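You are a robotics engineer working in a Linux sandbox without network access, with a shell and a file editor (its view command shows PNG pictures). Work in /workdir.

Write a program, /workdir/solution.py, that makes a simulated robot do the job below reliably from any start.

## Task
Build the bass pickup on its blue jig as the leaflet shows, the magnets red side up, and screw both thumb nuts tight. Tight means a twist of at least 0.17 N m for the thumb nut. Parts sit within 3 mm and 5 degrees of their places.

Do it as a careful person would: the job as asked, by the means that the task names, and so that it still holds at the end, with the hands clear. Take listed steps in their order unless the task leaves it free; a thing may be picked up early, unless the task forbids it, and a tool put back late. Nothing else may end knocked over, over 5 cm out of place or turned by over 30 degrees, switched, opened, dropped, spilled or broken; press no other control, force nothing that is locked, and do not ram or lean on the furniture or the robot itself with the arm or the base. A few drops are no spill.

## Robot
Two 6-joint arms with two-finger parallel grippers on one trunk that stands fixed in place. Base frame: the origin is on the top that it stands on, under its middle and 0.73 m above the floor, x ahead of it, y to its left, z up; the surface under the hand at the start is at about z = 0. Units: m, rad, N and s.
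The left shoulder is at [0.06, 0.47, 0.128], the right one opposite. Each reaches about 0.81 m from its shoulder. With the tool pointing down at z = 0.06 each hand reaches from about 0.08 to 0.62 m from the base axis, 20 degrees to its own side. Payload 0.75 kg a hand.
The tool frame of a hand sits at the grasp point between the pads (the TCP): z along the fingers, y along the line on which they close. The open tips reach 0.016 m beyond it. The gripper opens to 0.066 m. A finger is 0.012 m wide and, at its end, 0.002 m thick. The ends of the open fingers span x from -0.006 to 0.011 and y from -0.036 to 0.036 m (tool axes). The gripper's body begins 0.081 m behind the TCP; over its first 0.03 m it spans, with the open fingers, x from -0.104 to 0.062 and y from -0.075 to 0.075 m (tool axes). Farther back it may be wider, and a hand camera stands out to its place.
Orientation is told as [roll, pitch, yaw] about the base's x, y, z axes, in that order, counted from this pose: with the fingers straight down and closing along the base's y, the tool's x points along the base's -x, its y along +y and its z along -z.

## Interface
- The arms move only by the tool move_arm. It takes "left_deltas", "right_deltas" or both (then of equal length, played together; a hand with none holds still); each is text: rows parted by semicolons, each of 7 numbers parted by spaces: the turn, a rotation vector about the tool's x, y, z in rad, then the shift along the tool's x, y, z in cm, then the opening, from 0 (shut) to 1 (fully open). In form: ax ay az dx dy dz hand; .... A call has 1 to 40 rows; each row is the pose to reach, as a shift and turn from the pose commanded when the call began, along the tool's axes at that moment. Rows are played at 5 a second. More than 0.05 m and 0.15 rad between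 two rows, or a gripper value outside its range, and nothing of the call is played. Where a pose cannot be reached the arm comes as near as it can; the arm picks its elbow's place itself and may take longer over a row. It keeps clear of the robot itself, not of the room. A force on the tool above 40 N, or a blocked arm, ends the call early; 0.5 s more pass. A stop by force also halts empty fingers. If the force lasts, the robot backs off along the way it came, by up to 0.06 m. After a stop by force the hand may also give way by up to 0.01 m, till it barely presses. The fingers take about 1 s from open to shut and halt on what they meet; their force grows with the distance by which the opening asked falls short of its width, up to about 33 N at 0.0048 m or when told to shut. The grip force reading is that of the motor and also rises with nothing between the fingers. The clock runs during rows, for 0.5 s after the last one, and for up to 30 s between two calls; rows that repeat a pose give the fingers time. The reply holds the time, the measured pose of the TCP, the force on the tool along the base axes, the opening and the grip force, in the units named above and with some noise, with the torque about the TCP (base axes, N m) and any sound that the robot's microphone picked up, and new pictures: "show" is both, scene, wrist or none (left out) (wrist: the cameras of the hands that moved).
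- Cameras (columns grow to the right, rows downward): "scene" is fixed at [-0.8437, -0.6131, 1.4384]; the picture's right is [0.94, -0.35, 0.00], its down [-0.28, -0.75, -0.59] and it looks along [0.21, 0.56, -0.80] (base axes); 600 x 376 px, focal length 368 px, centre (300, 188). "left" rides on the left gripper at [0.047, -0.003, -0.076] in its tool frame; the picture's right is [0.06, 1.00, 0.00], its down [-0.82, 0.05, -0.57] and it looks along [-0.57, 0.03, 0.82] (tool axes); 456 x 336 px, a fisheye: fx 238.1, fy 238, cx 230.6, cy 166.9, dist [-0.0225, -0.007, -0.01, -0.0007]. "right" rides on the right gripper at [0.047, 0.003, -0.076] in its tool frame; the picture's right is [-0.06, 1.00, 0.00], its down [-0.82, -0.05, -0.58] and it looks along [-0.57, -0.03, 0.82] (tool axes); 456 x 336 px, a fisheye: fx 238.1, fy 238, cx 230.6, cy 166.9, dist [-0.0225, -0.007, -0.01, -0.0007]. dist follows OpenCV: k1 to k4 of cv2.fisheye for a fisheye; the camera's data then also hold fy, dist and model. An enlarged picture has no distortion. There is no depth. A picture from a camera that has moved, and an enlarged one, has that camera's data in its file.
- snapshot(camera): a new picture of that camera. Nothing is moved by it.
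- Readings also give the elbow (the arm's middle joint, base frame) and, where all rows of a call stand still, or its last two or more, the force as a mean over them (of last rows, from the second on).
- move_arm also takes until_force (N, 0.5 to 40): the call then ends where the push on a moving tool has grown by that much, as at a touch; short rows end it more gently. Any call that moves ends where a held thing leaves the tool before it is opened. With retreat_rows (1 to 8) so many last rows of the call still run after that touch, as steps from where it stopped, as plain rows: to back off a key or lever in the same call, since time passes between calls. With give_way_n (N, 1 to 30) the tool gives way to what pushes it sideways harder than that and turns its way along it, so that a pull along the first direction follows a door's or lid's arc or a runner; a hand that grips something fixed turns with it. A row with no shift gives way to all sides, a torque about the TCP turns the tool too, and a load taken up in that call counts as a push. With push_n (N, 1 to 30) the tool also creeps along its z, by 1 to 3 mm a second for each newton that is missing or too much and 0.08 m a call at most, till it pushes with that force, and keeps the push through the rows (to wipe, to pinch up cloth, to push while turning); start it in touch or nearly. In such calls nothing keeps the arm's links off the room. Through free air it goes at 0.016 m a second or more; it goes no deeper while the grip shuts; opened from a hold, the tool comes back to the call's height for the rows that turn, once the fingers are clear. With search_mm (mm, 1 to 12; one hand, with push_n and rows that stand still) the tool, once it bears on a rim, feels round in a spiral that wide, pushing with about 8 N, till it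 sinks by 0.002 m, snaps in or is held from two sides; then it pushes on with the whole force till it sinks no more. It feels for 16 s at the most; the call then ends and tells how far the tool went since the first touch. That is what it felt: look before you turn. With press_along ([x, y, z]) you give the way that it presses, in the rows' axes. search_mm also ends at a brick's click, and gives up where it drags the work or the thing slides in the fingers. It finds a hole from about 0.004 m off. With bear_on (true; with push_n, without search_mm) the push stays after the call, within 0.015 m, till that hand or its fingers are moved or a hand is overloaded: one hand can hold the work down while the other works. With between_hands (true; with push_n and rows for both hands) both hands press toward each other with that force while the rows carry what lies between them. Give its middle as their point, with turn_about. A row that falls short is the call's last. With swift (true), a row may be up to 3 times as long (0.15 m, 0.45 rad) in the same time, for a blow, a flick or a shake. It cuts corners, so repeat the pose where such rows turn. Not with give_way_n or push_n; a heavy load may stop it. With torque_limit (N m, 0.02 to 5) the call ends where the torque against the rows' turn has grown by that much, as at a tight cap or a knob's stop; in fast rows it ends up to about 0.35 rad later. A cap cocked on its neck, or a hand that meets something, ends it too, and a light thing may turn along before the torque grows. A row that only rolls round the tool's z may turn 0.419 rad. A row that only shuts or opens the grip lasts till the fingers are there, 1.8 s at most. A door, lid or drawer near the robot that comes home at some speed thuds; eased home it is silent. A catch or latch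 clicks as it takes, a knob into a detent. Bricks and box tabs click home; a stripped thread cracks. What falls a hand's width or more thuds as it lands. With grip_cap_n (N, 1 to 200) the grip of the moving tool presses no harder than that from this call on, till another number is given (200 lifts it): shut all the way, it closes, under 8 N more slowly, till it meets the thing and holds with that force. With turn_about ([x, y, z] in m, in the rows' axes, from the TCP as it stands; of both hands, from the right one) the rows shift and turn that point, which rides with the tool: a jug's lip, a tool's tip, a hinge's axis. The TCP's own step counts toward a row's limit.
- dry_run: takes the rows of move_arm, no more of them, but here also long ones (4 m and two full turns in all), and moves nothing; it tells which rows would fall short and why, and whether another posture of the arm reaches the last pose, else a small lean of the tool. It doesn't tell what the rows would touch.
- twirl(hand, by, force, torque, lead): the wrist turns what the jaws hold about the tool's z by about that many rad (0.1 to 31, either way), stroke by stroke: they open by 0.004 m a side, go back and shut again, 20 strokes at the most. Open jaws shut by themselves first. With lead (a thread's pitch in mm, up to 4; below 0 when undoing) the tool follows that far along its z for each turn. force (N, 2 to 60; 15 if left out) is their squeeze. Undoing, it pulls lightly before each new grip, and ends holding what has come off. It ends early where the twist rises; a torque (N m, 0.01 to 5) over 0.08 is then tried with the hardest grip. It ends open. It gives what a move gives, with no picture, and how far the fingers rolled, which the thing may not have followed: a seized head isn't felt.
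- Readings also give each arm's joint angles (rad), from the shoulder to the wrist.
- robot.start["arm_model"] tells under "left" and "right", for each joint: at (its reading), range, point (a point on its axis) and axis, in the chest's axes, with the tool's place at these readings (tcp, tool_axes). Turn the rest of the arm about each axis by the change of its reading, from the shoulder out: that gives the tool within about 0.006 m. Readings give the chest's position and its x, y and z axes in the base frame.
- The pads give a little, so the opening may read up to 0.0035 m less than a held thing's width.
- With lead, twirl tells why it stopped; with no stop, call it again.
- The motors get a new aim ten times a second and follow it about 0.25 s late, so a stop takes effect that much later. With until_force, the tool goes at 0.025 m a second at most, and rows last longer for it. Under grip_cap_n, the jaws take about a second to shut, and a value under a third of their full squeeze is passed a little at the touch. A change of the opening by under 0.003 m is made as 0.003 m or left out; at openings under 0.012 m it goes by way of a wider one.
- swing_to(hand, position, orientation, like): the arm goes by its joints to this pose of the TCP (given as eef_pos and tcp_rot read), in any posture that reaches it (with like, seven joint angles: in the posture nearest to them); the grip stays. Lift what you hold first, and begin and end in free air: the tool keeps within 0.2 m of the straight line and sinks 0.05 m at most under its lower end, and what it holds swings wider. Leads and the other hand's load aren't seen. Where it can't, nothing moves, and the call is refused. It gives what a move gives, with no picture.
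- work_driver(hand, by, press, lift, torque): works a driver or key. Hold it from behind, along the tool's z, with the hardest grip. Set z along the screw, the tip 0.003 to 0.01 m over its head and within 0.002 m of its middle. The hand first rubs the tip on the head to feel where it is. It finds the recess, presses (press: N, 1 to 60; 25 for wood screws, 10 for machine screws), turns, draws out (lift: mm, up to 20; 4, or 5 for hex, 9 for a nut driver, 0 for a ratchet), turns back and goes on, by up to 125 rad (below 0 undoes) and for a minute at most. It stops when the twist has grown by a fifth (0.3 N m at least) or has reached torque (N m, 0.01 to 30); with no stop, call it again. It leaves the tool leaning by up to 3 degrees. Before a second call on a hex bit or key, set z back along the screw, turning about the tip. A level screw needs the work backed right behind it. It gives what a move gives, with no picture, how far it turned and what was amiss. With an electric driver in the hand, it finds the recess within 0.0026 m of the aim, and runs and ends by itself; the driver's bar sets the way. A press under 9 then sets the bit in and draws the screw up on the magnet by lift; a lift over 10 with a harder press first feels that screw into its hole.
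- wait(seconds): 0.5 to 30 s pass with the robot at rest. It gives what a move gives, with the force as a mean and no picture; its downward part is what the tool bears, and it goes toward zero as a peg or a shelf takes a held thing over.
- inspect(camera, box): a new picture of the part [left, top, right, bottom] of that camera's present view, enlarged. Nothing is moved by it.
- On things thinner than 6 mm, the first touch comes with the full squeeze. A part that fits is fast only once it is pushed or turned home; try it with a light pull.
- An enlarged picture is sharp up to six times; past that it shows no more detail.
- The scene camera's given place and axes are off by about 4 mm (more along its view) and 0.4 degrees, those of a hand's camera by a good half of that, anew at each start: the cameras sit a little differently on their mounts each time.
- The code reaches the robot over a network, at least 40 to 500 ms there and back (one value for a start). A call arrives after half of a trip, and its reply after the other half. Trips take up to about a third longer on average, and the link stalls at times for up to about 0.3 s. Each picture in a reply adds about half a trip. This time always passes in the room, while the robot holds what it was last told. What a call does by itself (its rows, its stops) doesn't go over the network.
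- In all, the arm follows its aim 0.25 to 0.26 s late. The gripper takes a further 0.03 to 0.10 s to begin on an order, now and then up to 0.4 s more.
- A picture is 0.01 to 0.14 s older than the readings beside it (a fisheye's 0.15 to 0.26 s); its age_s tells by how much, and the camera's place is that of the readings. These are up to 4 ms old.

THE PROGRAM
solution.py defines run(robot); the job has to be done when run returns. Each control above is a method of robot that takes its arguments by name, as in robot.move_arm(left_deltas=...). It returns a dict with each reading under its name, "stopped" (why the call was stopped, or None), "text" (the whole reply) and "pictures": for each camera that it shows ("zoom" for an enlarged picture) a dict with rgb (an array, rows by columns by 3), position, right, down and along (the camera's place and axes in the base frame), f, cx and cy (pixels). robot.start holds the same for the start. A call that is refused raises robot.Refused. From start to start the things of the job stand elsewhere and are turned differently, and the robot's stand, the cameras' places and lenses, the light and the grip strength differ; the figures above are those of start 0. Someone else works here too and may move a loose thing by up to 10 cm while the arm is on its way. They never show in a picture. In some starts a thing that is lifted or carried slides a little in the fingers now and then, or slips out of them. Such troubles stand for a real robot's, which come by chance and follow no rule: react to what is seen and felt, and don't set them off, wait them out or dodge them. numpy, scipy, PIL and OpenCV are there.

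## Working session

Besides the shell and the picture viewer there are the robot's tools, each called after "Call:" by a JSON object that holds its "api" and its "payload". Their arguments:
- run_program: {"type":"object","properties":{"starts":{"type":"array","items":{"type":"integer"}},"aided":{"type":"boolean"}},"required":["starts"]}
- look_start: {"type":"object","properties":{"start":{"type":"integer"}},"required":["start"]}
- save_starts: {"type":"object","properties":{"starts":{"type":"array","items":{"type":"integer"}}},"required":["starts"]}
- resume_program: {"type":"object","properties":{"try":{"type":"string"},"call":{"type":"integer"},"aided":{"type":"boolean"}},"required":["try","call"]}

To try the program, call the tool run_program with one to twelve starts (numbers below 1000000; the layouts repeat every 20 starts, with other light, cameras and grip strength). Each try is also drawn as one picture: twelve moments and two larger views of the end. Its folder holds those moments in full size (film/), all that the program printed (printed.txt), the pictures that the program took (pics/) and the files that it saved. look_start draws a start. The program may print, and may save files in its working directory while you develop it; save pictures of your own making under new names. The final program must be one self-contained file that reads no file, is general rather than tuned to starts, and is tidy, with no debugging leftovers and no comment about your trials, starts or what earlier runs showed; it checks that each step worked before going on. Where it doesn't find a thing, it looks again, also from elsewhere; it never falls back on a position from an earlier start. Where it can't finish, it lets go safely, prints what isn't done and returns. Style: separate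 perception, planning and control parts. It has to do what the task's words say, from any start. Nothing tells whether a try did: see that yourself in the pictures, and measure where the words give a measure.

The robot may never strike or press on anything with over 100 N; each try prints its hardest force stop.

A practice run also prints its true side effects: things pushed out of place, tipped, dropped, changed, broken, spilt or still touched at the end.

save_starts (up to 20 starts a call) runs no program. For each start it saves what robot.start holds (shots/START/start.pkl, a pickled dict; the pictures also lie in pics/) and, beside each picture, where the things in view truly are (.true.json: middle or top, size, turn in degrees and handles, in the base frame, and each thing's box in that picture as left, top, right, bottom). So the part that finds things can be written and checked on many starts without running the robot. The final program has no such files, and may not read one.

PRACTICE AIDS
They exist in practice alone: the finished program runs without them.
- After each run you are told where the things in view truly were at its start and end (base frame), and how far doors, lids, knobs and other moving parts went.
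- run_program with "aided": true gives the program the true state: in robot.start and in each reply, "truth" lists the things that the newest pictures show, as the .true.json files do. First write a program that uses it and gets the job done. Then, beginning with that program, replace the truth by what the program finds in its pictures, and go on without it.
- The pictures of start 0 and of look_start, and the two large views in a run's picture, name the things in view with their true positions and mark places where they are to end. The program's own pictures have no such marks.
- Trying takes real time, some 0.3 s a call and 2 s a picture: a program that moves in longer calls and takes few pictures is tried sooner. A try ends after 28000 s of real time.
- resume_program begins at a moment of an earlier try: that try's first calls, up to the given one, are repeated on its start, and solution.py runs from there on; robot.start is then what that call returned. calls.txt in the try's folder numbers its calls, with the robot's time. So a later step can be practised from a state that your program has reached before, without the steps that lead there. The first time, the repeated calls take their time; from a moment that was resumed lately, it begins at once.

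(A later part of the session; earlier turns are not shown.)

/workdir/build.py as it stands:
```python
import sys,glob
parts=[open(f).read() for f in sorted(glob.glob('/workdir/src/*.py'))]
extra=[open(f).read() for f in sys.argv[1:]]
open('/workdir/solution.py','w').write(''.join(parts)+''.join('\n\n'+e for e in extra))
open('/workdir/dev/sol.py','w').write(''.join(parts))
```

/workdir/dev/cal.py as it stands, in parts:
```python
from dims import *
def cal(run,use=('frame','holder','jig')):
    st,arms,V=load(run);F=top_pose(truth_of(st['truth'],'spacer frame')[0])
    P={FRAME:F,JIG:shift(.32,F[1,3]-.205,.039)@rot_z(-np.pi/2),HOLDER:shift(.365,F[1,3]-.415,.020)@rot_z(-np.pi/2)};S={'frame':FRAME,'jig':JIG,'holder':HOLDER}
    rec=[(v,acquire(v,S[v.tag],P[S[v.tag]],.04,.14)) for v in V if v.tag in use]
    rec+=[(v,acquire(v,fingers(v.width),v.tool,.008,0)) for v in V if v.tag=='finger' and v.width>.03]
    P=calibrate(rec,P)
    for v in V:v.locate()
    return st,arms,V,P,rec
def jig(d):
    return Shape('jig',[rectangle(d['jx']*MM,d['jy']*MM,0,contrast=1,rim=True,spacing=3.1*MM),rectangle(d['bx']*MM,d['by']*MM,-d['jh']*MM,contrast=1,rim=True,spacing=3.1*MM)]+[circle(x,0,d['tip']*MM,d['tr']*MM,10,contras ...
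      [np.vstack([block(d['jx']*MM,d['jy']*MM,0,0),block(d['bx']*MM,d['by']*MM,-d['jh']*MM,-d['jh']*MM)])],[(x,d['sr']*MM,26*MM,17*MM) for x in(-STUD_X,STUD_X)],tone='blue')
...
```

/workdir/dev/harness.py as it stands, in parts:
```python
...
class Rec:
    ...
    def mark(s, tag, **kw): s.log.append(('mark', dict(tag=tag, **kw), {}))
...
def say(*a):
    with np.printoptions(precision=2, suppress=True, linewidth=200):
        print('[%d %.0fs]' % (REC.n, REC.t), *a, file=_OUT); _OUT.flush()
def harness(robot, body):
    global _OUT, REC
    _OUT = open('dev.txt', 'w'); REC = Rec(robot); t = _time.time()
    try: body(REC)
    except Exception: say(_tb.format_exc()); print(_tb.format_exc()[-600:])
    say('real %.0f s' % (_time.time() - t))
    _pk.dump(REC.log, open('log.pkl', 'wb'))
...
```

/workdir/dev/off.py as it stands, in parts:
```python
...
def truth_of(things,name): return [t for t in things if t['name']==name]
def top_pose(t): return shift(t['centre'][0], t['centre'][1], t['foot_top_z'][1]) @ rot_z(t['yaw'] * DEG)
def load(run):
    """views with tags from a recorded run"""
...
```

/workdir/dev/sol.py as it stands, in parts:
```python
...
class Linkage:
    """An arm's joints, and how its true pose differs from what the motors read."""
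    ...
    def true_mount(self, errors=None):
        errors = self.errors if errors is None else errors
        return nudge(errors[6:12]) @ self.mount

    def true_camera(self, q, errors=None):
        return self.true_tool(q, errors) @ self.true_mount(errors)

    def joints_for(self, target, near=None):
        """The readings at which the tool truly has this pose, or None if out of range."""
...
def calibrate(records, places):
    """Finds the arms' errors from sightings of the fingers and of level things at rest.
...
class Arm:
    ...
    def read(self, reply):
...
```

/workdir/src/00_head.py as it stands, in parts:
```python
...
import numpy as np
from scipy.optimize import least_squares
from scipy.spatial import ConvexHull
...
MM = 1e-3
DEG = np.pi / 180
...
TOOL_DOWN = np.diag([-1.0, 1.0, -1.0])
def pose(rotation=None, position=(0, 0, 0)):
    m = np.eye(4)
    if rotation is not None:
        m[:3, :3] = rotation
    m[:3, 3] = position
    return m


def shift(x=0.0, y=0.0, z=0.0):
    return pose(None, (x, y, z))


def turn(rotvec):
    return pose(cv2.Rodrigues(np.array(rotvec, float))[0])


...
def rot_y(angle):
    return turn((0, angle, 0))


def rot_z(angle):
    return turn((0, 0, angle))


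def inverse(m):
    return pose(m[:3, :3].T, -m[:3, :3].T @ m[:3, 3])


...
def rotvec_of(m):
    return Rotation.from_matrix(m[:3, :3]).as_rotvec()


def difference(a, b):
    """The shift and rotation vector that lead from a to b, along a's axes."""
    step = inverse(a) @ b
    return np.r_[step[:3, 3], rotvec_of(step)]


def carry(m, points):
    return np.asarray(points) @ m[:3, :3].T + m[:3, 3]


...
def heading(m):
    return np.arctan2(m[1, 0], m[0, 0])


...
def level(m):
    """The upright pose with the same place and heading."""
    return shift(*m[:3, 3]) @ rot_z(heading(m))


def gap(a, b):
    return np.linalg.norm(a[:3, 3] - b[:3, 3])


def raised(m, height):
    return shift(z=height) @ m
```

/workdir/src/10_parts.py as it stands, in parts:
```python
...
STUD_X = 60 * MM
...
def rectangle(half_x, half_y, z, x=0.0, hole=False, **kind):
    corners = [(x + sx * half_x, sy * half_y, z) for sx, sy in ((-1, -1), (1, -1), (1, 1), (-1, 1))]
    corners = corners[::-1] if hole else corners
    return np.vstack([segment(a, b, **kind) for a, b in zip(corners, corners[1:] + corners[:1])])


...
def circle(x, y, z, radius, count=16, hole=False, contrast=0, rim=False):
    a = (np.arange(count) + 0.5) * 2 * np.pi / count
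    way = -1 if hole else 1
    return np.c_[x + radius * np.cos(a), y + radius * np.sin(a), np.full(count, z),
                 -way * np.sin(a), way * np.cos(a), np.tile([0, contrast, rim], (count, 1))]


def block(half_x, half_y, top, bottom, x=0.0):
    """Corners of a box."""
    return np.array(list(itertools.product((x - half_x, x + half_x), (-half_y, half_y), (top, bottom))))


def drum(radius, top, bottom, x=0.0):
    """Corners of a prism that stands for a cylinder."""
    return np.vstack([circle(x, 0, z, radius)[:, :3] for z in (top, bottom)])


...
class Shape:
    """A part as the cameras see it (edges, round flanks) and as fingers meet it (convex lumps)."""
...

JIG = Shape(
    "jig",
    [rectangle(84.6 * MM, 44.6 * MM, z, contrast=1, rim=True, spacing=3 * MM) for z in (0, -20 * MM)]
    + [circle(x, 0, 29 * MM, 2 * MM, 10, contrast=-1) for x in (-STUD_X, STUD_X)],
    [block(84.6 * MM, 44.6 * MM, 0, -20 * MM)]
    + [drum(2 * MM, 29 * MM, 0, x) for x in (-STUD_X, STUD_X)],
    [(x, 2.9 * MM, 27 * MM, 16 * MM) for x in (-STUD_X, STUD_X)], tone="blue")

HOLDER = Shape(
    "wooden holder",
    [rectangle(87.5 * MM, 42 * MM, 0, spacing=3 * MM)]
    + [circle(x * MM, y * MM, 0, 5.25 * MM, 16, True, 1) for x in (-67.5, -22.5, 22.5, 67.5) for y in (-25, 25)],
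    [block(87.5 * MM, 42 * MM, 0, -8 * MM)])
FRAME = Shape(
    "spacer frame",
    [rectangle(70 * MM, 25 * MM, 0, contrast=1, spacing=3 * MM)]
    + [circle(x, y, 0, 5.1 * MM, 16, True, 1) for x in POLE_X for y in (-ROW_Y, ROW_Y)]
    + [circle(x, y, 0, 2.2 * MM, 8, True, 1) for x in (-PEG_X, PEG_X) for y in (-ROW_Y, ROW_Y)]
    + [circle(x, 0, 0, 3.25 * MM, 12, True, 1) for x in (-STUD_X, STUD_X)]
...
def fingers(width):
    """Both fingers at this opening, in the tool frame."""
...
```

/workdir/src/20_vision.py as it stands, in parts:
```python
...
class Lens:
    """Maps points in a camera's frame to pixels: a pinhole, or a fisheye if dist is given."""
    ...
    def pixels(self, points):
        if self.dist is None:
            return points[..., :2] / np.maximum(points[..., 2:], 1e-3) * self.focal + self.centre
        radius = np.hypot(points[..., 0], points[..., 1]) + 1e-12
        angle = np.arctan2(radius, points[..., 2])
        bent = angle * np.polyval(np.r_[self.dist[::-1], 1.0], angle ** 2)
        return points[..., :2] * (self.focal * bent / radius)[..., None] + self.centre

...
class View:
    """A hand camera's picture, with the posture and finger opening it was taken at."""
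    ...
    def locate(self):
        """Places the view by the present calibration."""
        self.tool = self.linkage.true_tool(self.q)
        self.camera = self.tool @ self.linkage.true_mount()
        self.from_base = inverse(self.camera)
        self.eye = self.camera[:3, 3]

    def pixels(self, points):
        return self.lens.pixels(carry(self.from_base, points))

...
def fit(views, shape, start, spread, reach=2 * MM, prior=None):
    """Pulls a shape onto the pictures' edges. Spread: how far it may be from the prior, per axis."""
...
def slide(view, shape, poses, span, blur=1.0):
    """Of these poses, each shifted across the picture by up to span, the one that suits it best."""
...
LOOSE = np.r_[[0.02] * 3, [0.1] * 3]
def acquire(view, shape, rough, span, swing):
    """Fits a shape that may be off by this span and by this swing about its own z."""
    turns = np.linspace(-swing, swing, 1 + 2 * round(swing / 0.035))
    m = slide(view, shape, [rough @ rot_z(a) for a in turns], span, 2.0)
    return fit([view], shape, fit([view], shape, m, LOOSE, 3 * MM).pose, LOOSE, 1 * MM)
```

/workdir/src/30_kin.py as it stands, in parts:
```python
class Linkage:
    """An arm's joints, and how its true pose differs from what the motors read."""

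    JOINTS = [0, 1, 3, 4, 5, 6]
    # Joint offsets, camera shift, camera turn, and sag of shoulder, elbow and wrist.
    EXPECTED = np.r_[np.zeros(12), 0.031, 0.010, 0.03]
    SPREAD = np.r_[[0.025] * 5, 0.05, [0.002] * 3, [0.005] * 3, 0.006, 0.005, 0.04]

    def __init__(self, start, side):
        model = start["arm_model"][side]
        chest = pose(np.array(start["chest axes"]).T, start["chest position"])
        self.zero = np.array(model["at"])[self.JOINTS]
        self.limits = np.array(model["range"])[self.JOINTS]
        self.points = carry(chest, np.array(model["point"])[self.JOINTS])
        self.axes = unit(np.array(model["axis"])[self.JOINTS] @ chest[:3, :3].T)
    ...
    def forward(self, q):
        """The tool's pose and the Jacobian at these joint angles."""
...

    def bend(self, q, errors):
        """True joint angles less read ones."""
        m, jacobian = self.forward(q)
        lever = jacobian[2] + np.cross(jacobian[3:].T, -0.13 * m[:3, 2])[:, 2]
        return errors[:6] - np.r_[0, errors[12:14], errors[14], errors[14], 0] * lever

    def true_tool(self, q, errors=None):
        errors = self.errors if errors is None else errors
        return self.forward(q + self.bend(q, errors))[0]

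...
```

View /workdir/view/a.png

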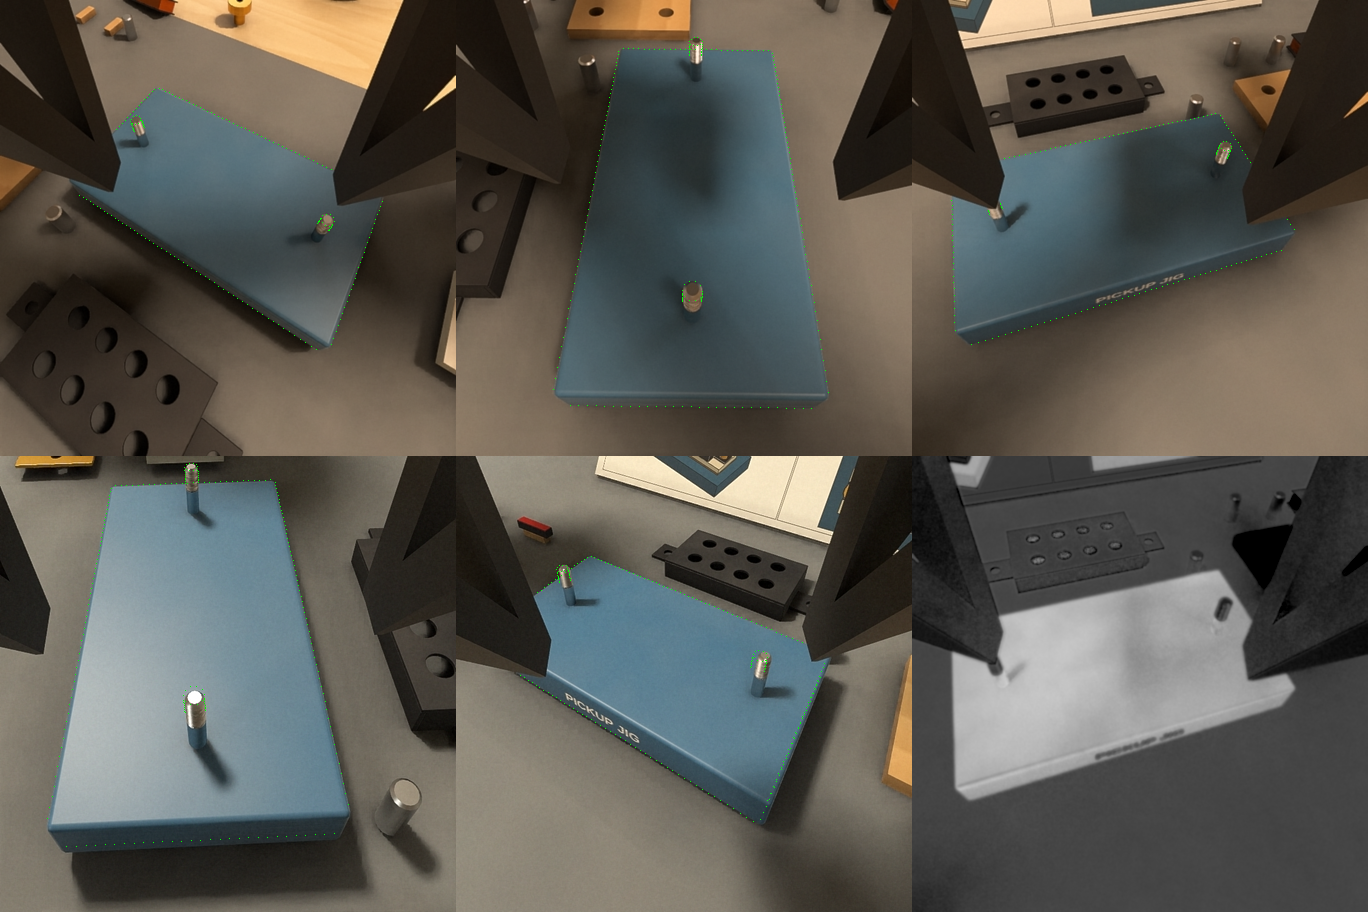

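```bash
cd /workdir; python3 - <<'E'
s=open('src/10_parts.py').read()
a=s.index('JIG = Shape(');b=s.index('HOLDER = Shape(')
s=s[:a]+'''JIG = Shape(
    "jig",
    [rectangle(85.1 * MM, 45.1 * MM, z, contrast=1, rim=True, spacing=3 * MM) for z in (0, -19 * MM)]
    + [circle(x, 0, 27.1 * MM, 3.1 * MM, 10, contrast=-1, rim=True) for x in (-STUD_X, STUD_X)],
    [block(85.1 * MM, 45.1 * MM, 0, -19 * MM)]
    + [drum(3 * MM, 27.1 * MM, 0, x) for x in (-STUD_X, STUD_X)],
    [(x, 3.1 * MM, 26 * MM, 17 * MM) for x in (-STUD_X, STUD_X)], tone="blue")

'''+s[b:]
open('src/10_parts.py','w').write(s)
E
python3 build.py; cd dev; sed -i 's/F\[1,3\]-.205,.039/F[1,3]-.205,.0375/' cal.py; cat > a.py <<'E'
from cal import *
np.set_printoptions(precision=1)
for run in '01':
    st,arms,V,P,rec=cal('009_start'+run,('frame','holder'));print([(a.linkage.errors*1e3).round(1) for a in arms.values()])
    print({k.name:np.r_[m[:3,3]*1e3,heading(m)/DEG].round(1).tolist() for k,m in P.items()})
    for v in V:
        if v.tag in('frame','holder','jig'):
            sh={'frame':FRAME,'jig':JIG,'holder':HOLDER}[v.tag];s=acquire(v,sh,P[sh],.02,.07)
            print(v.tag,v.side,round(s.score,2),np.r_[(s.pose-P[sh])[:3,3],rotvec_of(s.pose@inverse(P[sh]))]*1e3,np.sqrt(np.diag(s.covariance))*500,v.q)
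E
python3 a.py
```

```text
[array([ -0.1, -16.5,   8.8,  25.4,  -5.1, -70.2,   2.5,   1.2,  -3.4,  -0.2,  -2.6,  -4.3,  24.8,   9.5,  -4.1]), array([ -0.1, -15.5,  13.6,  -3.1,  30.5, -18.7,   0.6,  -0.9,   0.5,   3.4,   1.5,   3.3,  16.9,  11.6,  16.6])]
{'spacer frame': [311.4, 238.1, 27.9, -90.6], 'jig': [320.0, 35.0, 37.5, -90.0], 'wooden holder': [356.1, -179.9, 20.2, -89.6]}
frame left 0.99 [-0.   0.  -0.  -2.   2.   0.1] [0.1 0.  0.1 4.2 1.8 0.5] [0.8 0.1 1.8 0.  1.3 2.1]
frame left 0.97 [ 0.1 -0.2 -0.1  2.6 -4.1 -0.2] [0.  0.  0.1 5.7 2.9 0.8] [0.6 0.1 1.8 0.2 1.5 0.6]
frame left 0.99 [ 0.2  0.1 -0.1 -0.7 -3.7 -0. ] [0.1 0.1 0.2 1.9 1.8 1.4] [ 0.9 -0.6  2.4 -0.1  1.   0.3]
frame left 0.97 [-0.   0.2  0.5  2.4 -1.9 -0.1] [0.  0.  0.1 4.3 1.5 0.5] [ 0.7 -0.   2.   0.   1.1 -0.9]
frame left 0.97 [-0.1 -0.   0.2  2.  -1.7  0.3] [0.  0.  0.1 9.2 3.  0.6] [ 0.9  0.1  1.6 -0.2  1.7 -0.7]
frame left 0.99 [-0.1 -0.1 -0.4  1.   4.7 -0.4] [0.  0.1 0.1 2.9 2.4 1.2] [ 0.6  0.1  1.8 -0.   1.2 -2.3]
jig left 0.97 [ -4.8  -1.5  -0.4   1.6   0.9 -11.1] [0.1 0.1 0.2 3.4 2.  1. ] [ 1.   0.5  1.1 -0.   1.5 -1.7]
jig left 0.91 [-4.9 -1.7 -1.  -4.3 -1.7 -8.9] [0.  0.  0.1 1.9 1.3 0.6] [ 1.   0.3  1.4  0.1  1.3 -0.6]
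jig left 0.9 [ -4.6  -1.4  -0.8   0.9   2.3 -10.4] [0.1 0.1 0.2 3.7 3.  1.4] [ 1.1  0.3  1.4 -0.1  1.3  0.9]
holder right 0.98 [ 0.1  0.3 -0.  -0.3  2.2 -0.4] [0.  0.  0.1 3.2 1.5 0.6] [0.9 0.3 1.4 0.  1.4 2.2]
holder right 0.98 [ 0.1 -0.  -0.1 -1.8  1.3 -0.8] [0.1 0.  0.1 3.7 2.5 0.6] [0.7 0.4 1.3 0.2 1.7 0.7]
holder right 0.98 [-0.  -0.4  0.2 -0.5 -2.4 -0.4] [0.1 0.1 0.2 1.5 1.6 1.2] [ 0.9 -0.3  2.2 -0.1  1.   0.4]
holder right 0.98 [-0.2 -0.  -0.2  1.  -0.9 -0.5] [0.  0.  0.1 3.1 1.4 0.5] [ 0.7  0.2  1.7  0.   1.3 -0.9]
holder right 0.99 [-0.1 -0.   0.  -0.9 -0.4  0.6] [0.  0.  0.1 4.8 2.3 0.5] [ 0.9  0.3  1.3 -0.2  1.8 -0.7]
holder right 0.99 [ 0.1  0.5 -0.4  1.5 -3.3  0.3] [0.1 0.1 0.1 2.1 2.1 0.9] [ 0.7  0.3  1.4 -0.   1.4 -2.2]
jig right 0.91 [-11.5  -2.5   0.   11.2  -3.8   5.5] [0.1 0.  0.1 1.8 1.1 0.6] [ 1.   0.4  1.4  0.1  1.2 -0.6]
jig right 0.62 [-4.4 -2.6 -3.1  0.9 58.5  7.1] [ 0.   0.4  0.8 10.7  2.2  1.7] [ 1.3  0.3  1.4 -0.2  1.1  0.7]
[array([  0. ,  -7.1,  -4.2,  -4.6,  -0.4, -17.2,   4.5,   3.1,  -1. ,  -0.2,  -0.1,  -7.4,  25.4,   9.7,  23.7]), array([  0.3,  -4.3,  -2.2, -27. ,  -8.4,  32.8,   0. ,  -2. ,   3.3,   2.6,   3.7,   2. ,   5.5,   9.3, -16. ])]
{'spacer frame': [315.8, 241.3, 28.1, -90.2], 'jig': [320.0, 35.0, 37.5, -90.0], 'wooden holder': [370.7, -181.6, 20.5, -91.0]}
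frame left 0.97 [ 0.   0.1 -0.  -1.9  3.6 -0.4] [0.1 0.  0.1 4.6 1.9 0.6] [0.8 0.1 1.8 0.  1.3 2.1]
frame left 0.94 [-0.1 -0.2 -0.1  2.1 -0.6 -0.1] [0.  0.  0.1 5.5 3.4 1. ] [0.6 0.1 1.8 0.2 1.5 0.6]
frame left 0.97 [-0.  -0.  -0.  -0.4 -3.7  0.5] [0.1 0.1 0.2 2.  1.9 1.5] [ 0.9 -0.6  2.4 -0.1  1.   0.3]
frame left 0.95 [0.1 0.2 0.2 2.4 1.8 0.8] [0.  0.  0.1 4.8 1.5 0.6] [ 0.7 -0.   2.   0.   1.1 -0.9]
frame left 0.92 [ 0.1 -0.2  0.4  5.7  1.9  0.3] [0.  0.  0.2 9.9 3.3 0.7] [ 0.9  0.1  1.6 -0.2  1.7 -0.7]
frame left 0.95 [-0.1 -0.  -0.3 -0.4 12.7 -0.1] [0.  0.1 0.1 3.1 2.5 1.3] [ 0.6  0.1  1.8  0.   1.2 -2.3]
jig left 0.89 [ 1.7  1.7  0.1  4.5  2.6 -7.2] [0.1 0.1 0.2 3.3 2.1 1.3] [ 1.   0.5  1.1 -0.   1.5 -1.7]
jig left 0.91 [ 1.4  1.7 -1.1 -7.7  4.9 -3. ] [0.1 0.  0.1 1.6 1.3 0.6] [ 1.   0.3  1.4  0.1  1.3 -0.6]
jig left 0.92 [ 2.5  0.  -0.6  4.2  5.4 -1.7] [0.1 0.1 0.1 2.7 2.5 1.4] [ 1.1  0.3  1.4 -0.1  1.3  0.9]
holder right 0.97 [-0.  -0.2 -0.2 -3.3 -6.   0.4] [0.  0.  0.1 3.5 1.5 0.6] [ 0.9  0.3  1.4 -0.   1.4  2.2]
holder right 0.97 [-0.1  0.2 -0.1 -0.2 -3.9 -1.6] [0.1 0.  0.1 3.2 2.4 0.7] [0.7 0.4 1.4 0.2 1.7 0.7]
holder right 0.96 [-0.1 -0.4  0.2 -0.6 -1.7  1. ] [0.1 0.1 0.2 1.5 1.7 1.2] [ 0.9 -0.3  2.2 -0.1  1.   0.4]
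holder right 0.96 [ 0.   0.   0.2 -1.2  1.4 -1.5] [0.  0.  0.1 3.5 1.3 0.5] [ 0.7  0.1  1.7  0.   1.3 -0.9]
holder right 0.97 [-0.1  0.1 -0.2 -2.8 -2.2  1.7] [0.1 0.  0.1 4.8 2.4 0.5] [ 0.9  0.3  1.3 -0.2  1.8 -0.7]
holder right 0.94 [ 0.2  0.1  0.1 -1.8  2.5 -0. ] [0.1 0.1 0.1 2.6 2.6 1. ] [ 0.7  0.3  1.4 -0.   1.4 -2.2]
jig right 0.9 [  5.9  -3.7  -1.5   4.9   0.4 -18.1] [0.  0.  0.1 1.7 1.1 0.6] [ 1.   0.4  1.4  0.1  1.2 -0.6]
jig right 0.92 [  5.7  -4.1  -1.5  -1.3  -4.2 -15.6] [0.  0.1 0.2 3.1 1.8 1.3] [ 1.3  0.3  1.4 -0.2  1.1  0.7]
```

```bash
cd /workdir; python3 - <<'E'
s=open('src/30_kin.py').read()
a=s.index('    def bend(');b=s.index('    def true_tool(')
s=s[:a]+'''    def droop(self, q):
        """How far the arm's weight pulls each motor off its aim."""
        m, jacobian = self.forward(q)
        hand, wrist = (-jacobian[2] - np.cross(jacobian[3:].T, -back * m[:3, 2])[:, 2] for back in (0.13, 0.2))
        return hand * (0, 0.019, 0.046, 0.1, 0.07, 0) + np.eye(6)[1] * 0.036 * (wrist[1] - wrist[2])

    def bend(self, q, errors):
        """True joint angles less read ones."""
        return errors[:6] + np.r_[0, errors[12:14], errors[14], errors[14], 0] * self.droop(q)

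'''+s[b:]
s=s.replace("EXPECTED = np.r_[np.zeros(12), 0.031, 0.010, 0.03]","EXPECTED = np.r_[np.zeros(12), 0.5, 0.5, 0.3]").replace("0.006, 0.005, 0.04]","1.0, 1.0, 1.0]")
open('src/30_kin.py','w').write(s)
E
python3 build.py; cd dev; python3 - <<'E'
s=open('cal.py').read()
a=s.index('def cal(');b=s.index('def jig(d)')
s=s[:a]+'''def cal(run):
    st,arms,V=load(run);F=top_pose(truth_of(st['truth'],'spacer frame')[0])
    P={FRAME:F,HOLDER:shift(.365,F[1,3]-.415,.020)@rot_z(-np.pi/2)};S={'frame':FRAME,'holder':HOLDER}
    rec=[(v,acquire(v,S[v.tag],P[S[v.tag]],.04,.14)) for v in V if v.tag in S]
    rec+=[(v,acquire(v,fingers(v.width),v.tool,.008,0)) for v in V if v.tag=='finger' and v.width>.03]
    P=calibrate(rec,P);P[JIG]=shift(.32,F[1,3]-.205,.0372)@rot_z(-np.pi/2)
    for v in V:v.locate()
    for v in V:
        if v.tag=='jig':
            m=slide(v,JIG,[P[JIG]@rot_z(a) for a in(-.035,0,.035)],.025,2.);m=raised(level(m),0);m[:3,3]=v.eye+(m[:3,3]-v.eye)*(P[JIG][2,3]-v.eye[2])/(m[2,3]-v.eye[2])
            m=fit([v],JIG,m,np.r_[.01,.01,.001,.005,.005,.05],3*MM).pose;rec.append((v,fit([v],JIG,m,LOOSE,1*MM)))
    P=calibrate(rec,P)
    for v in V:v.locate()
    return st,arms,V,P,rec
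'''+s[b:]
open('cal.py','w').write(s)
E
cat > a.py <<'E'
from cal import *
np.set_printoptions(precision=1)
for run in '0126':
    st,arms,V,P,rec=cal('009_start'+run)
    for a in arms.values():print((a.linkage.errors*np.r_[[1e3]*12,10,10,10]).round(1))
    print({k.name:np.r_[m[:3,3]*1e3,heading(m)/DEG].round(1).tolist() for k,m in P.items()})
    R=np.array([(fit([v],s.shape,P[s.shape],LOOSE).pose-P[s.shape])[:3,3]*1e3 for v,s in rec if s.shape in P]);print(np.round(R.std(0),2).tolist(),R[-5:].ravel())
E
python3 a.py
```

```text
[  7.5  -3.9 -21.4  47.5   4.7 -38.7   4.   -1.5  -7.5  -0.6  -1.6   4.4  10.4   9.2   4.8]
[  2.7   2.6   1.1  -5.7  57.9 -18.7   2.2  -2.4   0.5   0.8  -1.1  -2.4  -6.6   5.6   0.9]
{'spacer frame': [310.6, 236.7, 27.6, -86.3], 'wooden holder': [358.1, -175.8, 19.6, -89.8], 'jig': [306.8, 27.5, 37.6, -89.4]}
[1.88, 1.37, 2.52] [ 1.2  1.   1.7 -0.2  0.2  2.1 -2.3 -1.4 -0.1 -1.5 -0.1  0.4 -0.3 -1.7  1.3]
[  7.4  -3.3 -16.2  -6.7   4.5  -9.8   7.1   4.8  -3.7  -2.6   3.6  -0.8   9.5   5.2  -2.7]
[ 26.9 -10.7  -4.9 -46.2 -12.5  61.8  -0.9  -4.    2.8   2.9   8.5   3.9   5.1   3.4  -5.4]
{'spacer frame': [311.3, 240.6, 28.0, -90.1], 'wooden holder': [357.0, -175.0, 20.2, -89.2], 'jig': [320.8, 35.4, 37.5, -90.7]}
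[1.49, 1.37, 2.11] [ 1.8 -0.7  1.3  0.1 -0.2 -0.  -3.1  0.2  1.3  0.   1.7 -0.4 -1.2  0.4  2.5]
[-12.3 -20.7  -6.3  37.3 -23.  -42.    4.2  -3.1  -3.2  -1.    1.9   1.1  14.2   6.4   2.7]
[-24.4 -30.8  -7.6  57.9 -22.  -35.1  -0.3   4.9  -3.8  -1.9  -4.    0.9  12.9  10.3  12.8]
{'spacer frame': [316.9, 247.3, 28.1, -88.7], 'wooden holder': [369.5, -187.8, 19.7, -90.4], 'jig': [321.1, 35.8, 37.6, -90.0]}
[1.39, 1.09, 2.91] [-0.7  0.1 -0.3  0.1 -0.6  1.6 -1.3  0.9  1.1  0.3  1.5  5.9 -0.6  1.3  3.5]
[ 16.9  -0.1   4.3   8.4 -41.7  49.1  -7.   -3.8   5.2   0.7   1.1  -3.5   3.8  -1.1  -2.2]
[  1.7 -15.3   4.  -32.2  36.5   1.4   5.6  -0.3  -1.6  -0.9   1.8   0.6   3.1   7.3  -0.3]
{'spacer frame': [312.2, 239.1, 28.1, -89.9], 'wooden holder': [360.4, -179.2, 20.0, -88.3], 'jig': [316.6, 23.1, 37.3, -88.9]}
[1.07, 1.11, 3.52] [-1.7  1.2 -1.3 -0.1 -0.5 -0.3  0.6 -0.5  0.9  0.1 -0.4  0.6 -0.1  0.2  3.4]
```

```bash
cd /workdir; cat > src/35_calib.py <<'E'


class Calibration:
    """Finds the arms' errors from sightings of the fingers and of level things at rest."""

    FLOOR = np.diag(np.r_[[0.15 * MM] * 3, [1e-3] * 3] ** 2)

    def __init__(self, linkages):
        self.linkages = linkages
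        self.records = []
        self.places = {}

    def add(self, view, sighting):
        weight = np.linalg.inv(np.linalg.cholesky(sighting.covariance / 4 + self.FLOOR))
        self.records.append((view, sighting.shape, view.from_base @ sighting.pose, weight))

    def solve(self):
        """Sets the linkages' errors and refines the places, whose heights are taken as known."""
        size = len(Linkage.SPREAD) * len(self.linkages)

        def unpack(x):
            errors = Linkage.EXPECTED + x[:size].reshape(len(self.linkages), -1) * Linkage.SPREAD
            moves = x[size:].reshape(-1, 4) * (0.1, 0.1, 0.3 * MM, 0.5)
            places = {shape: shift(*move[:3]) @ m @ rot_z(move[3])
                      for (shape, m), move in zip(self.places.items(), moves)}
            return dict(zip(self.linkages, errors)), places

        def misses(x):
            errors, places = unpack(x)
            rows = [x]
            for view, shape, relative, weight in self.records:
                tool = view.linkage.true_tool(view.q, errors[view.linkage])
                seen = tool @ view.linkage.true_mount(errors[view.linkage]) @ relative
                rows.append(weight @ difference(seen, places.get(shape, tool)))
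            return np.concatenate(rows)

        x = least_squares(misses, np.zeros(size + 4 * len(self.places)), max_nfev=4).x
        errors, self.places = unpack(least_squares(misses, x, loss="cauchy", f_scale=2.5, max_nfev=8).x)
        for linkage in self.linkages:
            linkage.errors = errors[linkage]
        for view, *_ in self.records:
            view.locate()
E
python3 build.py; cd dev; python3 - <<'E'
s=open('cal.py').read()
a=s.index('def cal(');b=s.index('def jig(d)')
s=s[:a]+'''def cal(run):
    st,arms,V=load(run);F=top_pose(truth_of(st['truth'],'spacer frame')[0]);C=Calibration([a.linkage for a in arms.values()])
    P=C.places={FRAME:F,HOLDER:shift(.365,F[1,3]-.415,.020)@rot_z(-np.pi/2)};S={'frame':FRAME,'holder':HOLDER}
    for v in V:
        if v.tag in S:C.add(v,acquire(v,S[v.tag],P[S[v.tag]],.04,.14))
        if v.tag=='finger' and v.width>.03:C.add(v,acquire(v,fingers(v.width),v.tool,.008,0))
    C.solve();P=C.places;P[JIG]=shift(.32,F[1,3]-.205,.0372)@rot_z(-np.pi/2)
    for v in V:v.locate()
    for v in V:
        if v.tag=='jig':
            m=slide(v,JIG,[P[JIG]@rot_z(a) for a in(-.035,0,.035)],.025,2.);m=raised(level(m),0);m[:3,3]=v.eye+(m[:3,3]-v.eye)*(P[JIG][2,3]-v.eye[2])/(m[2,3]-v.eye[2])
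            m=fit([v],JIG,m,np.r_[.01,.01,.001,.005,.005,.05],3*MM).pose;C.add(v,fit([v],JIG,m,LOOSE,1*MM))
    C.solve()
    for v in V:v.locate()
    return st,arms,V,C.places,C.records
'''+s[b:]
open('cal.py','w').write(s)
E
sed -i 's/R=np.array.*/R=np.array([(v.camera@rel-P[sh])[:3,3]*1e3 for v,sh,rel,w in rec if sh in P]);print(np.round(R.std(0),2).tolist(),R[-5:].ravel())/' a.py; python3 a.py
```

```text
[  3.1  -5.8   6.3  25.2  -4.9 -64.7   2.4   1.2  -3.4   1.   -2.6  -3.7   1.7   0.9  -2.1]
[-11.    0.6  -8.4  -1.9  33.9 -15.    0.6  -0.7   0.4   2.4   0.6   2.9  -0.   11.   -1.3]
{'spacer frame': [311.5, 236.6, 27.9, -90.5], 'wooden holder': [360.4, -181.4, 19.6, -90.4], 'jig': [314.5, 31.6, 37.4, -90.5]}
[0.12, 0.15, 0.28] [-0.   0.1  0.4 -0.1 -0.1 -0.4  0.1 -0.2  0.2 -0.   0.  -0.5 -0.  -0.1  0.5]
[  3.3  -1.2  -7.7  -5.3  -0.6 -19.4   4.5   3.1  -1.   -1.5   1.   -8.2   4.4   3.9   4.4]
[ 12.2   4.1  -1.9 -27.5  -6.6  36.4  -0.1  -1.9   3.3   2.    3.8   1.8  -2.   -2.7  -3.5]
{'spacer frame': [315.6, 240.4, 28.1, -90.5], 'wooden holder': [368.2, -177.1, 20.7, -90.5], 'jig': [320.6, 35.6, 37.0, -90.5]}
[0.22, 0.4, 0.25] [ 0.1  0.   0.6 -0.2  0.1 -0.6  0.8 -1.7  0.1  0.2  0.1 -0.1 -0.1 -0.1 -0.1]
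[ -5.9  -7.4   3.3  23.1 -18.  -29.7   2.4  -1.1  -0.6  -1.6   1.3   3.5   2.9   0.4   0.8]
[-12.   -9.8   8.4  33.  -23.3 -20.5  -0.5   1.9  -2.3  -3.4  -3.1   1.6   1.7   2.1  -0.9]
{'spacer frame': [317.6, 239.5, 28.2, -90.0], 'wooden holder': [369.2, -177.3, 20.1, -89.9], 'jig': [323.0, 34.8, 37.1, -90.0]}
[0.15, 0.4, 0.19] [-0.1 -0.2  0.3 -0.1  0.1 -0.1  0.2  0.  -0.1  0.   1.6 -0.5  0.  -0.1  0.1]
[  9.7   3.1  -6.5   4.7 -18.   16.4  -3.7  -1.5   5.6  -0.6  -1.4  -1.1   0.9   2.4  -1.2]
[ -3.2  -2.4   1.8 -18.5  20.2  15.2   2.9   1.6  -0.5   1.7   0.7   5.9   1.6   3.4   0.7]
{'spacer frame': [316.6, 237.1, 27.7, -90.6], 'wooden holder': [363.9, -181.3, 19.9, -90.5], 'jig': [319.2, 31.9, 37.5, -90.6]}
[0.47, 0.28, 0.69] [ 0.   0.   0.6 -0.2 -1.  -0.4  0.2  0.1 -0.   0.   0.  -0.6 -0.1 -0.   0.6]
```

```bash
cd /workdir; sed -i 's/np.zeros(12), 0.5, 0.5, 0.3\]/np.zeros(12), 0.2, 0.25, 0.0]/; s/\[0.005\] \* 3, 1.0, 1.0, 1.0\]/[0.005] * 3, 0.3, 0.3, 0.4]/; s/\[0.002\] \* 3/[0.003] * 3/' src/30_kin.py; grep -n "SPREAD =\|EXPECTED =" src/30_kin.py; grep -n -i -B1 -A8 "dither" runs/007_start2/solution.py runs/008_start2/solution.py | cut -d/ -f3- | cut -c1-260 | head -60; cat runs/008_start2/printed.txt | cut -c1-200 | head -30
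```

```text
7:    EXPECTED = np.r_[np.zeros(12), 0.2, 0.25, 0.0]
8:    SPREAD = np.r_[[0.025] * 5, 0.05, [0.003] * 3, [0.005] * 3, 0.3, 0.3, 0.4]
solution.py-97-    sg = np.array([1, 1, -1, 1, 1, 1.])
solution.py:98:    def dither():
solution.py:99:        both([a * sg for a in [0.02, -0.016, 0.012, -0.009, 0.006, -0.004, 0.002, 0] for _ in range(2)], 'dither')
solution.py-100-    for d in ([4, 4, 4, 0, 0, 0], [-4, -4, 4, 0, 0, 0], [6, -7, -7, 0, 0, 0], [0, 0, 0, 4, 4, 4], [0, 0, 0, -4, -4, -4], [0]*6):
solution.py:101:        dither()
solution.py-102-        for k in range(4): both([np.array(d) * 1e-3] * 5, 'hold')
solution.py-103-    for amp in (0.005, 0.01, 0.015):
solution.py-104-        for d in ([4, 4, 4, 4, 4, 4], [-4, -4, -4, -4, -4, -4]):
solution.py-105-            d = np.array(d) * 1e-3
solution.py-106-            both([d + amp * sg * (-1) ** k * min(1, (12 - k) / 6) for k in range(13)], 'buzz%.3f' % amp)
solution.py-107-    pickle.dump(robot.start['arm_model'], open('model.pkl','wb'))
solution.py-108-    save()
```

```bash
cd /workdir; cat > src/50_arm.py <<'E'


class Arm:
    """Moves one soft arm to true poses, working against the friction in its joints.

    A joint comes to rest anywhere in a band around its aim. A pull beyond the band makes it
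    slip by some millirad; a smaller one makes it creep, which is slow but exact.
    """

    LAG = np.array([6.0, 11.0, 6.0, 2.0, 1.0, 4.0]) * 1e-3      # how far a moving joint trails, rad
    HOLD = np.array([4.5, 9.0, 4.0, 2.5, 2.5, 3.0]) * 1e-3      # pull that a joint at rest bears, rad
    CREEP_TIME = 25.0                                           # s, for a joint at rest to follow
    ROW_TIME = 0.2
    FULL_WIDTH = 0.066

    def __init__(self, robot, side):
        self.robot, self.side = robot, side
        self.linkage = Linkage(robot.start, side)
        self.opening = 1.0
        self.bias = np.zeros(6)
        self.read(robot.start)
        self.rebase()

    # ---- readings ----

    def read(self, reply):
        side = self.side
        rotation = Rotation.from_euler("xyz", reply[side + "_tcp_rot"]).as_matrix() @ TOOL_DOWN
        rough = np.array(reply[side + "_joint angles"])[Linkage.JOINTS]
        exact = self.linkage.solve(pose(rotation, reply[side + "_eef_pos"]), rough)
        self.q = rough if exact is None or np.abs(exact - rough).max() > 0.05 else exact
        self.width = reply[side + "_gripper_width"]
        self.reply = reply

    @property
    def tool(self):
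        return self.linkage.true_tool(self.q)

    def photograph(self, box=None):
        """A picture from the hand camera, enlarged to the box if one is given."""
        if box is None:
            picture = self.robot.snapshot(camera=self.side)["pictures"][self.side]
        else:
            picture = self.robot.inspect(camera=self.side, box=box)["pictures"]["zoom"]
        return View(picture, self.linkage, self.q.copy(), self.width)

    # ---- rows ----

    def _command_for(self, q):
        return self.linkage.forward(q - self.linkage.droop(q) - self.bias)[0]

    def rebase(self):
        """Takes the present posture for the one commanded."""
        self.aim = self.q.copy()
        self.sent = self._command_for(self.q)

    def play(self, path, width=None, **options):
        """Sends joint postures as rows; tells whether they were played to the end."""
        if width is not None:
            self.opening = float(np.clip(width / self.FULL_WIDTH, 0, 1))
        while len(path):
            turned = np.abs(np.array(path[:40]) - self.aim)[:, [0, 3, 4, 5]].sum(axis=1)
            count = max(1, int(np.argmax(np.r_[turned > 2.8, True])))
            part, path = path[:count], path[count:]
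            steps = [difference(self.sent, self._command_for(q)) for q in part]
            rows = "; ".join(" ".join("%.5f" % v for v in (*step[3:], *step[:3] * 100, self.opening)) for step in steps)
            self.read(self.robot.move_arm(**{self.side + "_deltas": rows}, **options))
            self.aim, self.sent = np.array(part[-1]), self._command_for(part[-1])
            if self.reply["stopped"]:
                self.rebase()
                return False
        return True

    def _spaced(self, postures, step):
        """Postures along the given ones, at most a step apart, easing in and out."""
        dense = np.vstack([np.linspace(a, b, 12, endpoint=False) for a, b in zip(postures, postures[1:])]
                          + [postures[-1]])
        tools = [self.linkage.forward(q)[0] for q in dense]
        effort = np.cumsum([0] + [max(gap(a, b) / step, np.linalg.norm(difference(a, b)[3:]) / 0.11, 1e-9)
                                  for a, b in zip(tools, tools[1:])])
        count = int(np.ceil(effort[-1])) + 1
        pace = np.minimum(1.0, 0.5 * np.minimum(np.arange(count) + 1, count - np.arange(count)))
        marks = np.cumsum(pace) / pace.sum() * effort[-1]
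        return [np.array([np.interp(mark, effort, dense[:, j]) for j in range(6)]) for mark in marks]

    def line(self, target):
        """Postures that take the tool straight to the target, or None."""
        start, q = self.tool, self.q
        swing = difference(start, target)[3:]
        postures = []
        for share in np.linspace(0, 1, 2 + int(gap(start, target) / 0.02))[1:]:
            place = start[:3, 3] + share * (target[:3, 3] - start[:3, 3])
            q = self.linkage.joints_for(pose((start @ turn(share * swing))[:3, :3], place), q)
            if q is None:
                return None
            postures.append(q)
        return postures

    # ---- moves ----

    def follow(self, postures, step=0.035, width=None, **options):
        """Goes through the postures in free air, leading each joint by its friction."""
        path = self._spaced([self.q] + list(postures), step)
        way, led = np.zeros(6), []
        for before, q in zip([self.q] + path, path):
            way = np.where(np.abs(q - before) > 5e-4, np.sign(q - before), way)
            led.append(q + way * self.LAG)
        done = self.play(led + [led[-1], path[-1]], width, **options)
        miss = self.q - self.aim
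        if done and (np.abs(miss) > 3 * self.HOLD + 0.008).any():
            self.rebase()
        return done

    def straight(self, target, step=0.02, width=None, **options):
        postures = self.line(target)
        return postures is not None and self.follow(postures, step, width, **options)

    def centre(self, goal):
        """Rocks the joints to rest in the middle of their bands, which shows where those lie."""
        swing = np.array([1.5, 2.0, -1.5, 1.0, 1.0, 1.2]) * 0.01
        self.play([goal + share * swing for share in (1, -0.8, 0.62, -0.47, 0.34, -0.22, 0.1, 0) for _ in range(2)])
        self.bias += 0.7 * (self.q - goal)
        self.aim = self.aim + 0.7 * (self.q - goal)

    def settle(self, target, point, tolerance, height_tolerance, yaw_tolerance=0.02, rounds=14):
        """Brings a point that rides with the tool onto its place at a nearby target pose."""
        goal = self.linkage.joints_for(target, self.q)
        if goal is None:
            return False
        extra = np.zeros(6)
        hold = self.HOLD.copy()
        for _ in range(rounds):
            tool, jacobian = self.tool, self.linkage.forward(self.q)[1]
            miss = carry(target, point) - carry(tool, point)
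            yaw = rotvec_of(target @ inverse(tool))[2]
            off = np.hypot(*miss[:2])
            if off < tolerance and abs(miss[2]) < height_tolerance and abs(yaw) < yaw_tolerance:
                return True
            lever = jacobian[:3] + np.cross(jacobian[3:].T, tool[:3, :3] @ point).T
            slopes = np.vstack([lever, jacobian[5]])
            scale = 1 / np.array([tolerance, tolerance, height_tolerance, yaw_tolerance])
            wanted = np.r_[miss, yaw]
            if off > tolerance + 1.2 * MM or abs(miss[2]) > height_tolerance + 2.5 * MM or abs(yaw) > yaw_tolerance + 0.004:
                extra = self._slip(slopes * scale[:, None], wanted * scale, goal, extra)
            else:
                hold = self._creep(slopes * scale[:, None], wanted * scale, hold)
            TRACE(miss, yaw)
        return False

    def _slip(self, slopes, wanted, goal, extra):
        """Pulls the joints that are well off past their friction; returns the extra lead they need."""
        before = self.q.copy()
        wrist = (goal - before) * (np.abs(goal - before) > 0.012) * (0, 0, 0, 1, 1, 0)
        free = slopes[:, [0, 1, 2, 5]]
        need = wrist.copy()
        need[[0, 1, 2, 5]] = np.linalg.solve(free.T @ free + np.eye(4) / 0.006 ** 2, free.T @ (wanted - slopes @ wrist))
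        need *= np.abs(need) > 2e-3
        way = np.sign(need)
        extra = extra * (extra * way > 0)
        self.play([before + need + way * self.LAG + extra] * 3 + [before + need])
        TRACE('slip', need, self.q - before)
        stuck = (self.q - before) * way < 0.4 * np.abs(need)
        return np.where(stuck, extra + way * 2e-3, 0.0)

    def _creep(self, slopes, wanted, hold):
        """Lets the joints creep toward the goal; returns the pulls that they have been seen to bear."""
        before = self.q.copy()
        for seconds in (1.0, 2.0, 3.0, 5.0):
            most = hold * seconds / self.CREEP_TIME
            share = lsq_linear(np.vstack([slopes * most, 0.1 * np.eye(6)]), np.r_[wanted, np.zeros(6)], (-1, 1)).x
            if np.linalg.norm(slopes @ (share * most) - wanted) < 0.4:
                break
        self.play([before + share * hold] * round(seconds / self.ROW_TIME) + [before + share * most])
        surplus = self.q - before - share * most
        TRACE('creep', seconds, share * hold, self.q - before)
        slipped = np.abs(surplus) > 2e-3
        learnt = np.clip(0.25 * surplus * self.CREEP_TIME / 5.0, -1.5e-3, 1.5e-3)
        self.bias += learnt
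        self.aim = self.aim + learnt
        return np.where(slipped, 0.75 * hold, hold)

    def grip(self, width, force=None):
        """Opens or shuts the fingers with the arm at rest."""
        options = {} if force is None else {"grip_cap_n": force}
        self.play([self.aim] * 2, width, **options)


def TRACE(*a): pass
E
sed -i 's/from scipy.optimize import least_squares/from scipy.optimize import least_squares, lsq_linear/' src/00_head.py
cat > dev/common.py <<'E'
def stance(arm, target, distance, yaw, pitch, row=130):
    rotation = rot_z(yaw) @ rot_y(pitch) @ pose(TOOL_DOWN)
    a = (row - 167) / 238
    return shift(*(np.array(target) - carry(rotation @ arm.linkage.true_mount(), distance * np.array([0, np.sin(a), np.cos(a)])))) @ rotation
def box_for(arm, pts, margin=12):
    lens = Lens(REC.start['pictures']['left'])
    px = lens.pixels(carry(inverse(arm.linkage.true_camera(arm.q)), pts))
    return [int(v) for v in np.r_[np.maximum(px.min(0) - margin, 0), np.minimum(px.max(0) + margin, lens.size)]]
def go(arm, tool, z=0.13):
    q = arm.linkage.joints_for(tool)
    if q is None: say('unreachable', tool[:3, 3]); return False
    via = []
    if gap(tool, arm.tool) > 0.05 and min(tool[2, 3], arm.tool[2, 3]) < z - 0.03:
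        via = [arm.linkage.joints_for(raised(m, max(0, z - m[2, 3])), k) for m, k in ((arm.tool, arm.q), (tool, q))]
    return arm.follow([k for k in via if k is not None] + [q])
def views(arm, tag, M, half, lst, margin=12, row=130):
    out = []
    for d, yaw, pitch in lst:
        if go(arm, stance(arm, M[:3, 3], d, yaw, pitch, row)):
            REC.mark(tag, side=arm.side, M=M); out.append(arm.photograph(box_for(arm, carry(M, block(*half, 0, -0.02)), margin)))
    return out
def dev_calibrate(L, R):
    F = top_pose(truth_of('spacer frame')[0]); fy = F[1, 3]
    JG = shift(0.32, fy - 0.205, 0.0372) @ rot_z(-np.pi / 2); H = shift(0.365, fy - 0.415, 0.020) @ rot_z(-np.pi / 2)
    C = Calibration([L.linkage, R.linkage]); C.places = {FRAME: F, HOLDER: H}
    def fing(arm):
        arm.grip(0.04); arm.play([arm.aim] * 2); REC.mark('finger', side=arm.side); v = arm.photograph([150, 100, 310, 240]); C.add(v, acquire(v, fingers(v.width), v.tool, .008, 0)); arm.grip(0.066)
    go(R, shift(0.3, -0.35, 0.22) @ pose(TOOL_DOWN))
    for v in views(L, 'frame', F, (.07, .025), [(0.2, 1.3, 0.0), (0.19, 0, 0.3), (0.25, -0.6, -0.3), (0.16, -1.57, 0.0), (0.26, -1.57, 0.35), (0.19, -2.9, 0.0)]): C.add(v, acquire(v, FRAME, F, .04, .14))
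    J = views(L, 'jig', JG, (.085, .045), [(0.22, -2.6, 0.0), (0.19, -1.57, -0.1)], row=110); fing(L)
    go(L, shift(0.3, 0.35, 0.22) @ pose(TOOL_DOWN))
    for v in views(R, 'holder', H, (.09, .045), [(0.22, -1.3, 0.0), (0.22, 0, 0.3), (0.27, 0.6, -0.3), (0.2, 1.57, 0.0), (0.27, 1.57, 0.3), (0.22, 2.9, 0.0)]): C.add(v, acquire(v, HOLDER, H, .04, .14))
    J += views(R, 'jig', JG, (.085, .045), [(0.2, 1.57, -0.25), (0.22, 0.6, -0.3)], row=110); fing(R)
    go(R, shift(0.3, -0.35, 0.22) @ pose(TOOL_DOWN))
    C.solve(); C.places[JIG] = JG
    for v in J:
        v.locate(); m = slide(v, JIG, [JG @ rot_z(a) for a in (-.035, 0, .035)], .025, 2.); m[:3, 3] = v.eye + (m[:3, 3] - v.eye) * (JG[2, 3] - v.eye[2]) / (m[2, 3] - v.eye[2])
        m = fit([v], JIG, m, np.r_[.01, .01, .001, .005, .005, .05], 3 * MM).pose; C.add(v, fit([v], JIG, m, LOOSE, 1 * MM))
    C.solve(); return C
E
cat > dev/e7.py <<'E'
def TRACE(*a): say('   ', *[x * 1e3 if isinstance(x, (np.ndarray, np.floating)) else x for x in a])
def body(robot):
    L, R = Arm(robot, 'left'), Arm(robot, 'right'); T = robot.start['truth']
    C = dev_calibrate(L, R); JG = C.places[JIG]
    def centre(t): return shift(*t['centre']) @ rot_z(t['yaw'] * DEG)
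    def part(name, k, half, ds):
        t = truth_of(name, T)[k]; M = centre(t); arm = L if M[1, 3] > 0.03 else R; s = 1 if arm is L else -1; other = R if arm is L else L
        go(other, shift(0.3, -s * 0.35, 0.22) @ pose(TOOL_DOWN))
        yaws = [-3.0, -2.3, -1.6, -0.9] if M[0, 3] < 0.2 else [-2.4, -1.4, -0.4, 0.6]
        views(arm, name, M, half, [(d, s * y, p) for (d, p), y in zip(ds, yaws)], 16, 120)
    ds = [(0.15, 0), (0.17, -0.2), (0.14, 0), (0.17, -0.25)]
    part('bar magnet', 1, (.017, .004), ds); part('baseplate', 0, (.07, .025), ds[:3]); part('pickup cover', 0, (.07, .025), ds); part('thumb nut', 0, (.012, .012), ds)
    part('wound coil', 0, (.044, .011), ds); part('wound coil', 1, (.044, .011), ds); part('pole piece', 2, (.008, .008), ds)
    rng = np.random.default_rng(0); tip = np.array([3.5, 0, 30]) * MM
    for arm, other, s in ((L, R, 1), (R, L, -1)):
        go(other, shift(0.3, -s * 0.35, 0.22) @ pose(TOOL_DOWN))
        for k in range(4):
            tg = shift(0.32 + rng.uniform(-.02, .02), JG[1, 3] + s * rng.uniform(0, .05), 0.10) @ rot_z(-s * 1.57) @ rot_y(-0.2 * (s < 0)) @ pose(TOOL_DOWN)
            go(arm, raised(tg, 0.03)); t0, n0 = robot.t, robot.n
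            if k % 2: arm.straight(tg)
            else: g = arm.linkage.joints_for(tg); arm.straight(tg); arm.centre(g); say('centre', (arm.q - g) * 1e3, arm.bias * 1e3)
            ok = arm.settle(tg, tip, 0.2 * MM, 0.7 * MM, 0.004); say('settle', arm.side, k, ok, (carry(arm.tool, tip) - carry(tg, tip)) * 1e3, rotvec_of(arm.tool @ inverse(tg)) * 1e3, robot.n - n0, round(robot.t - t0, 1), arm.bias * 1e3)
def run(robot): harness(robot, body)
E
python3 build.py dev/harness.py dev/common.py dev/e7.py; python3 -c "import solution"
```

```text
(no output)
```

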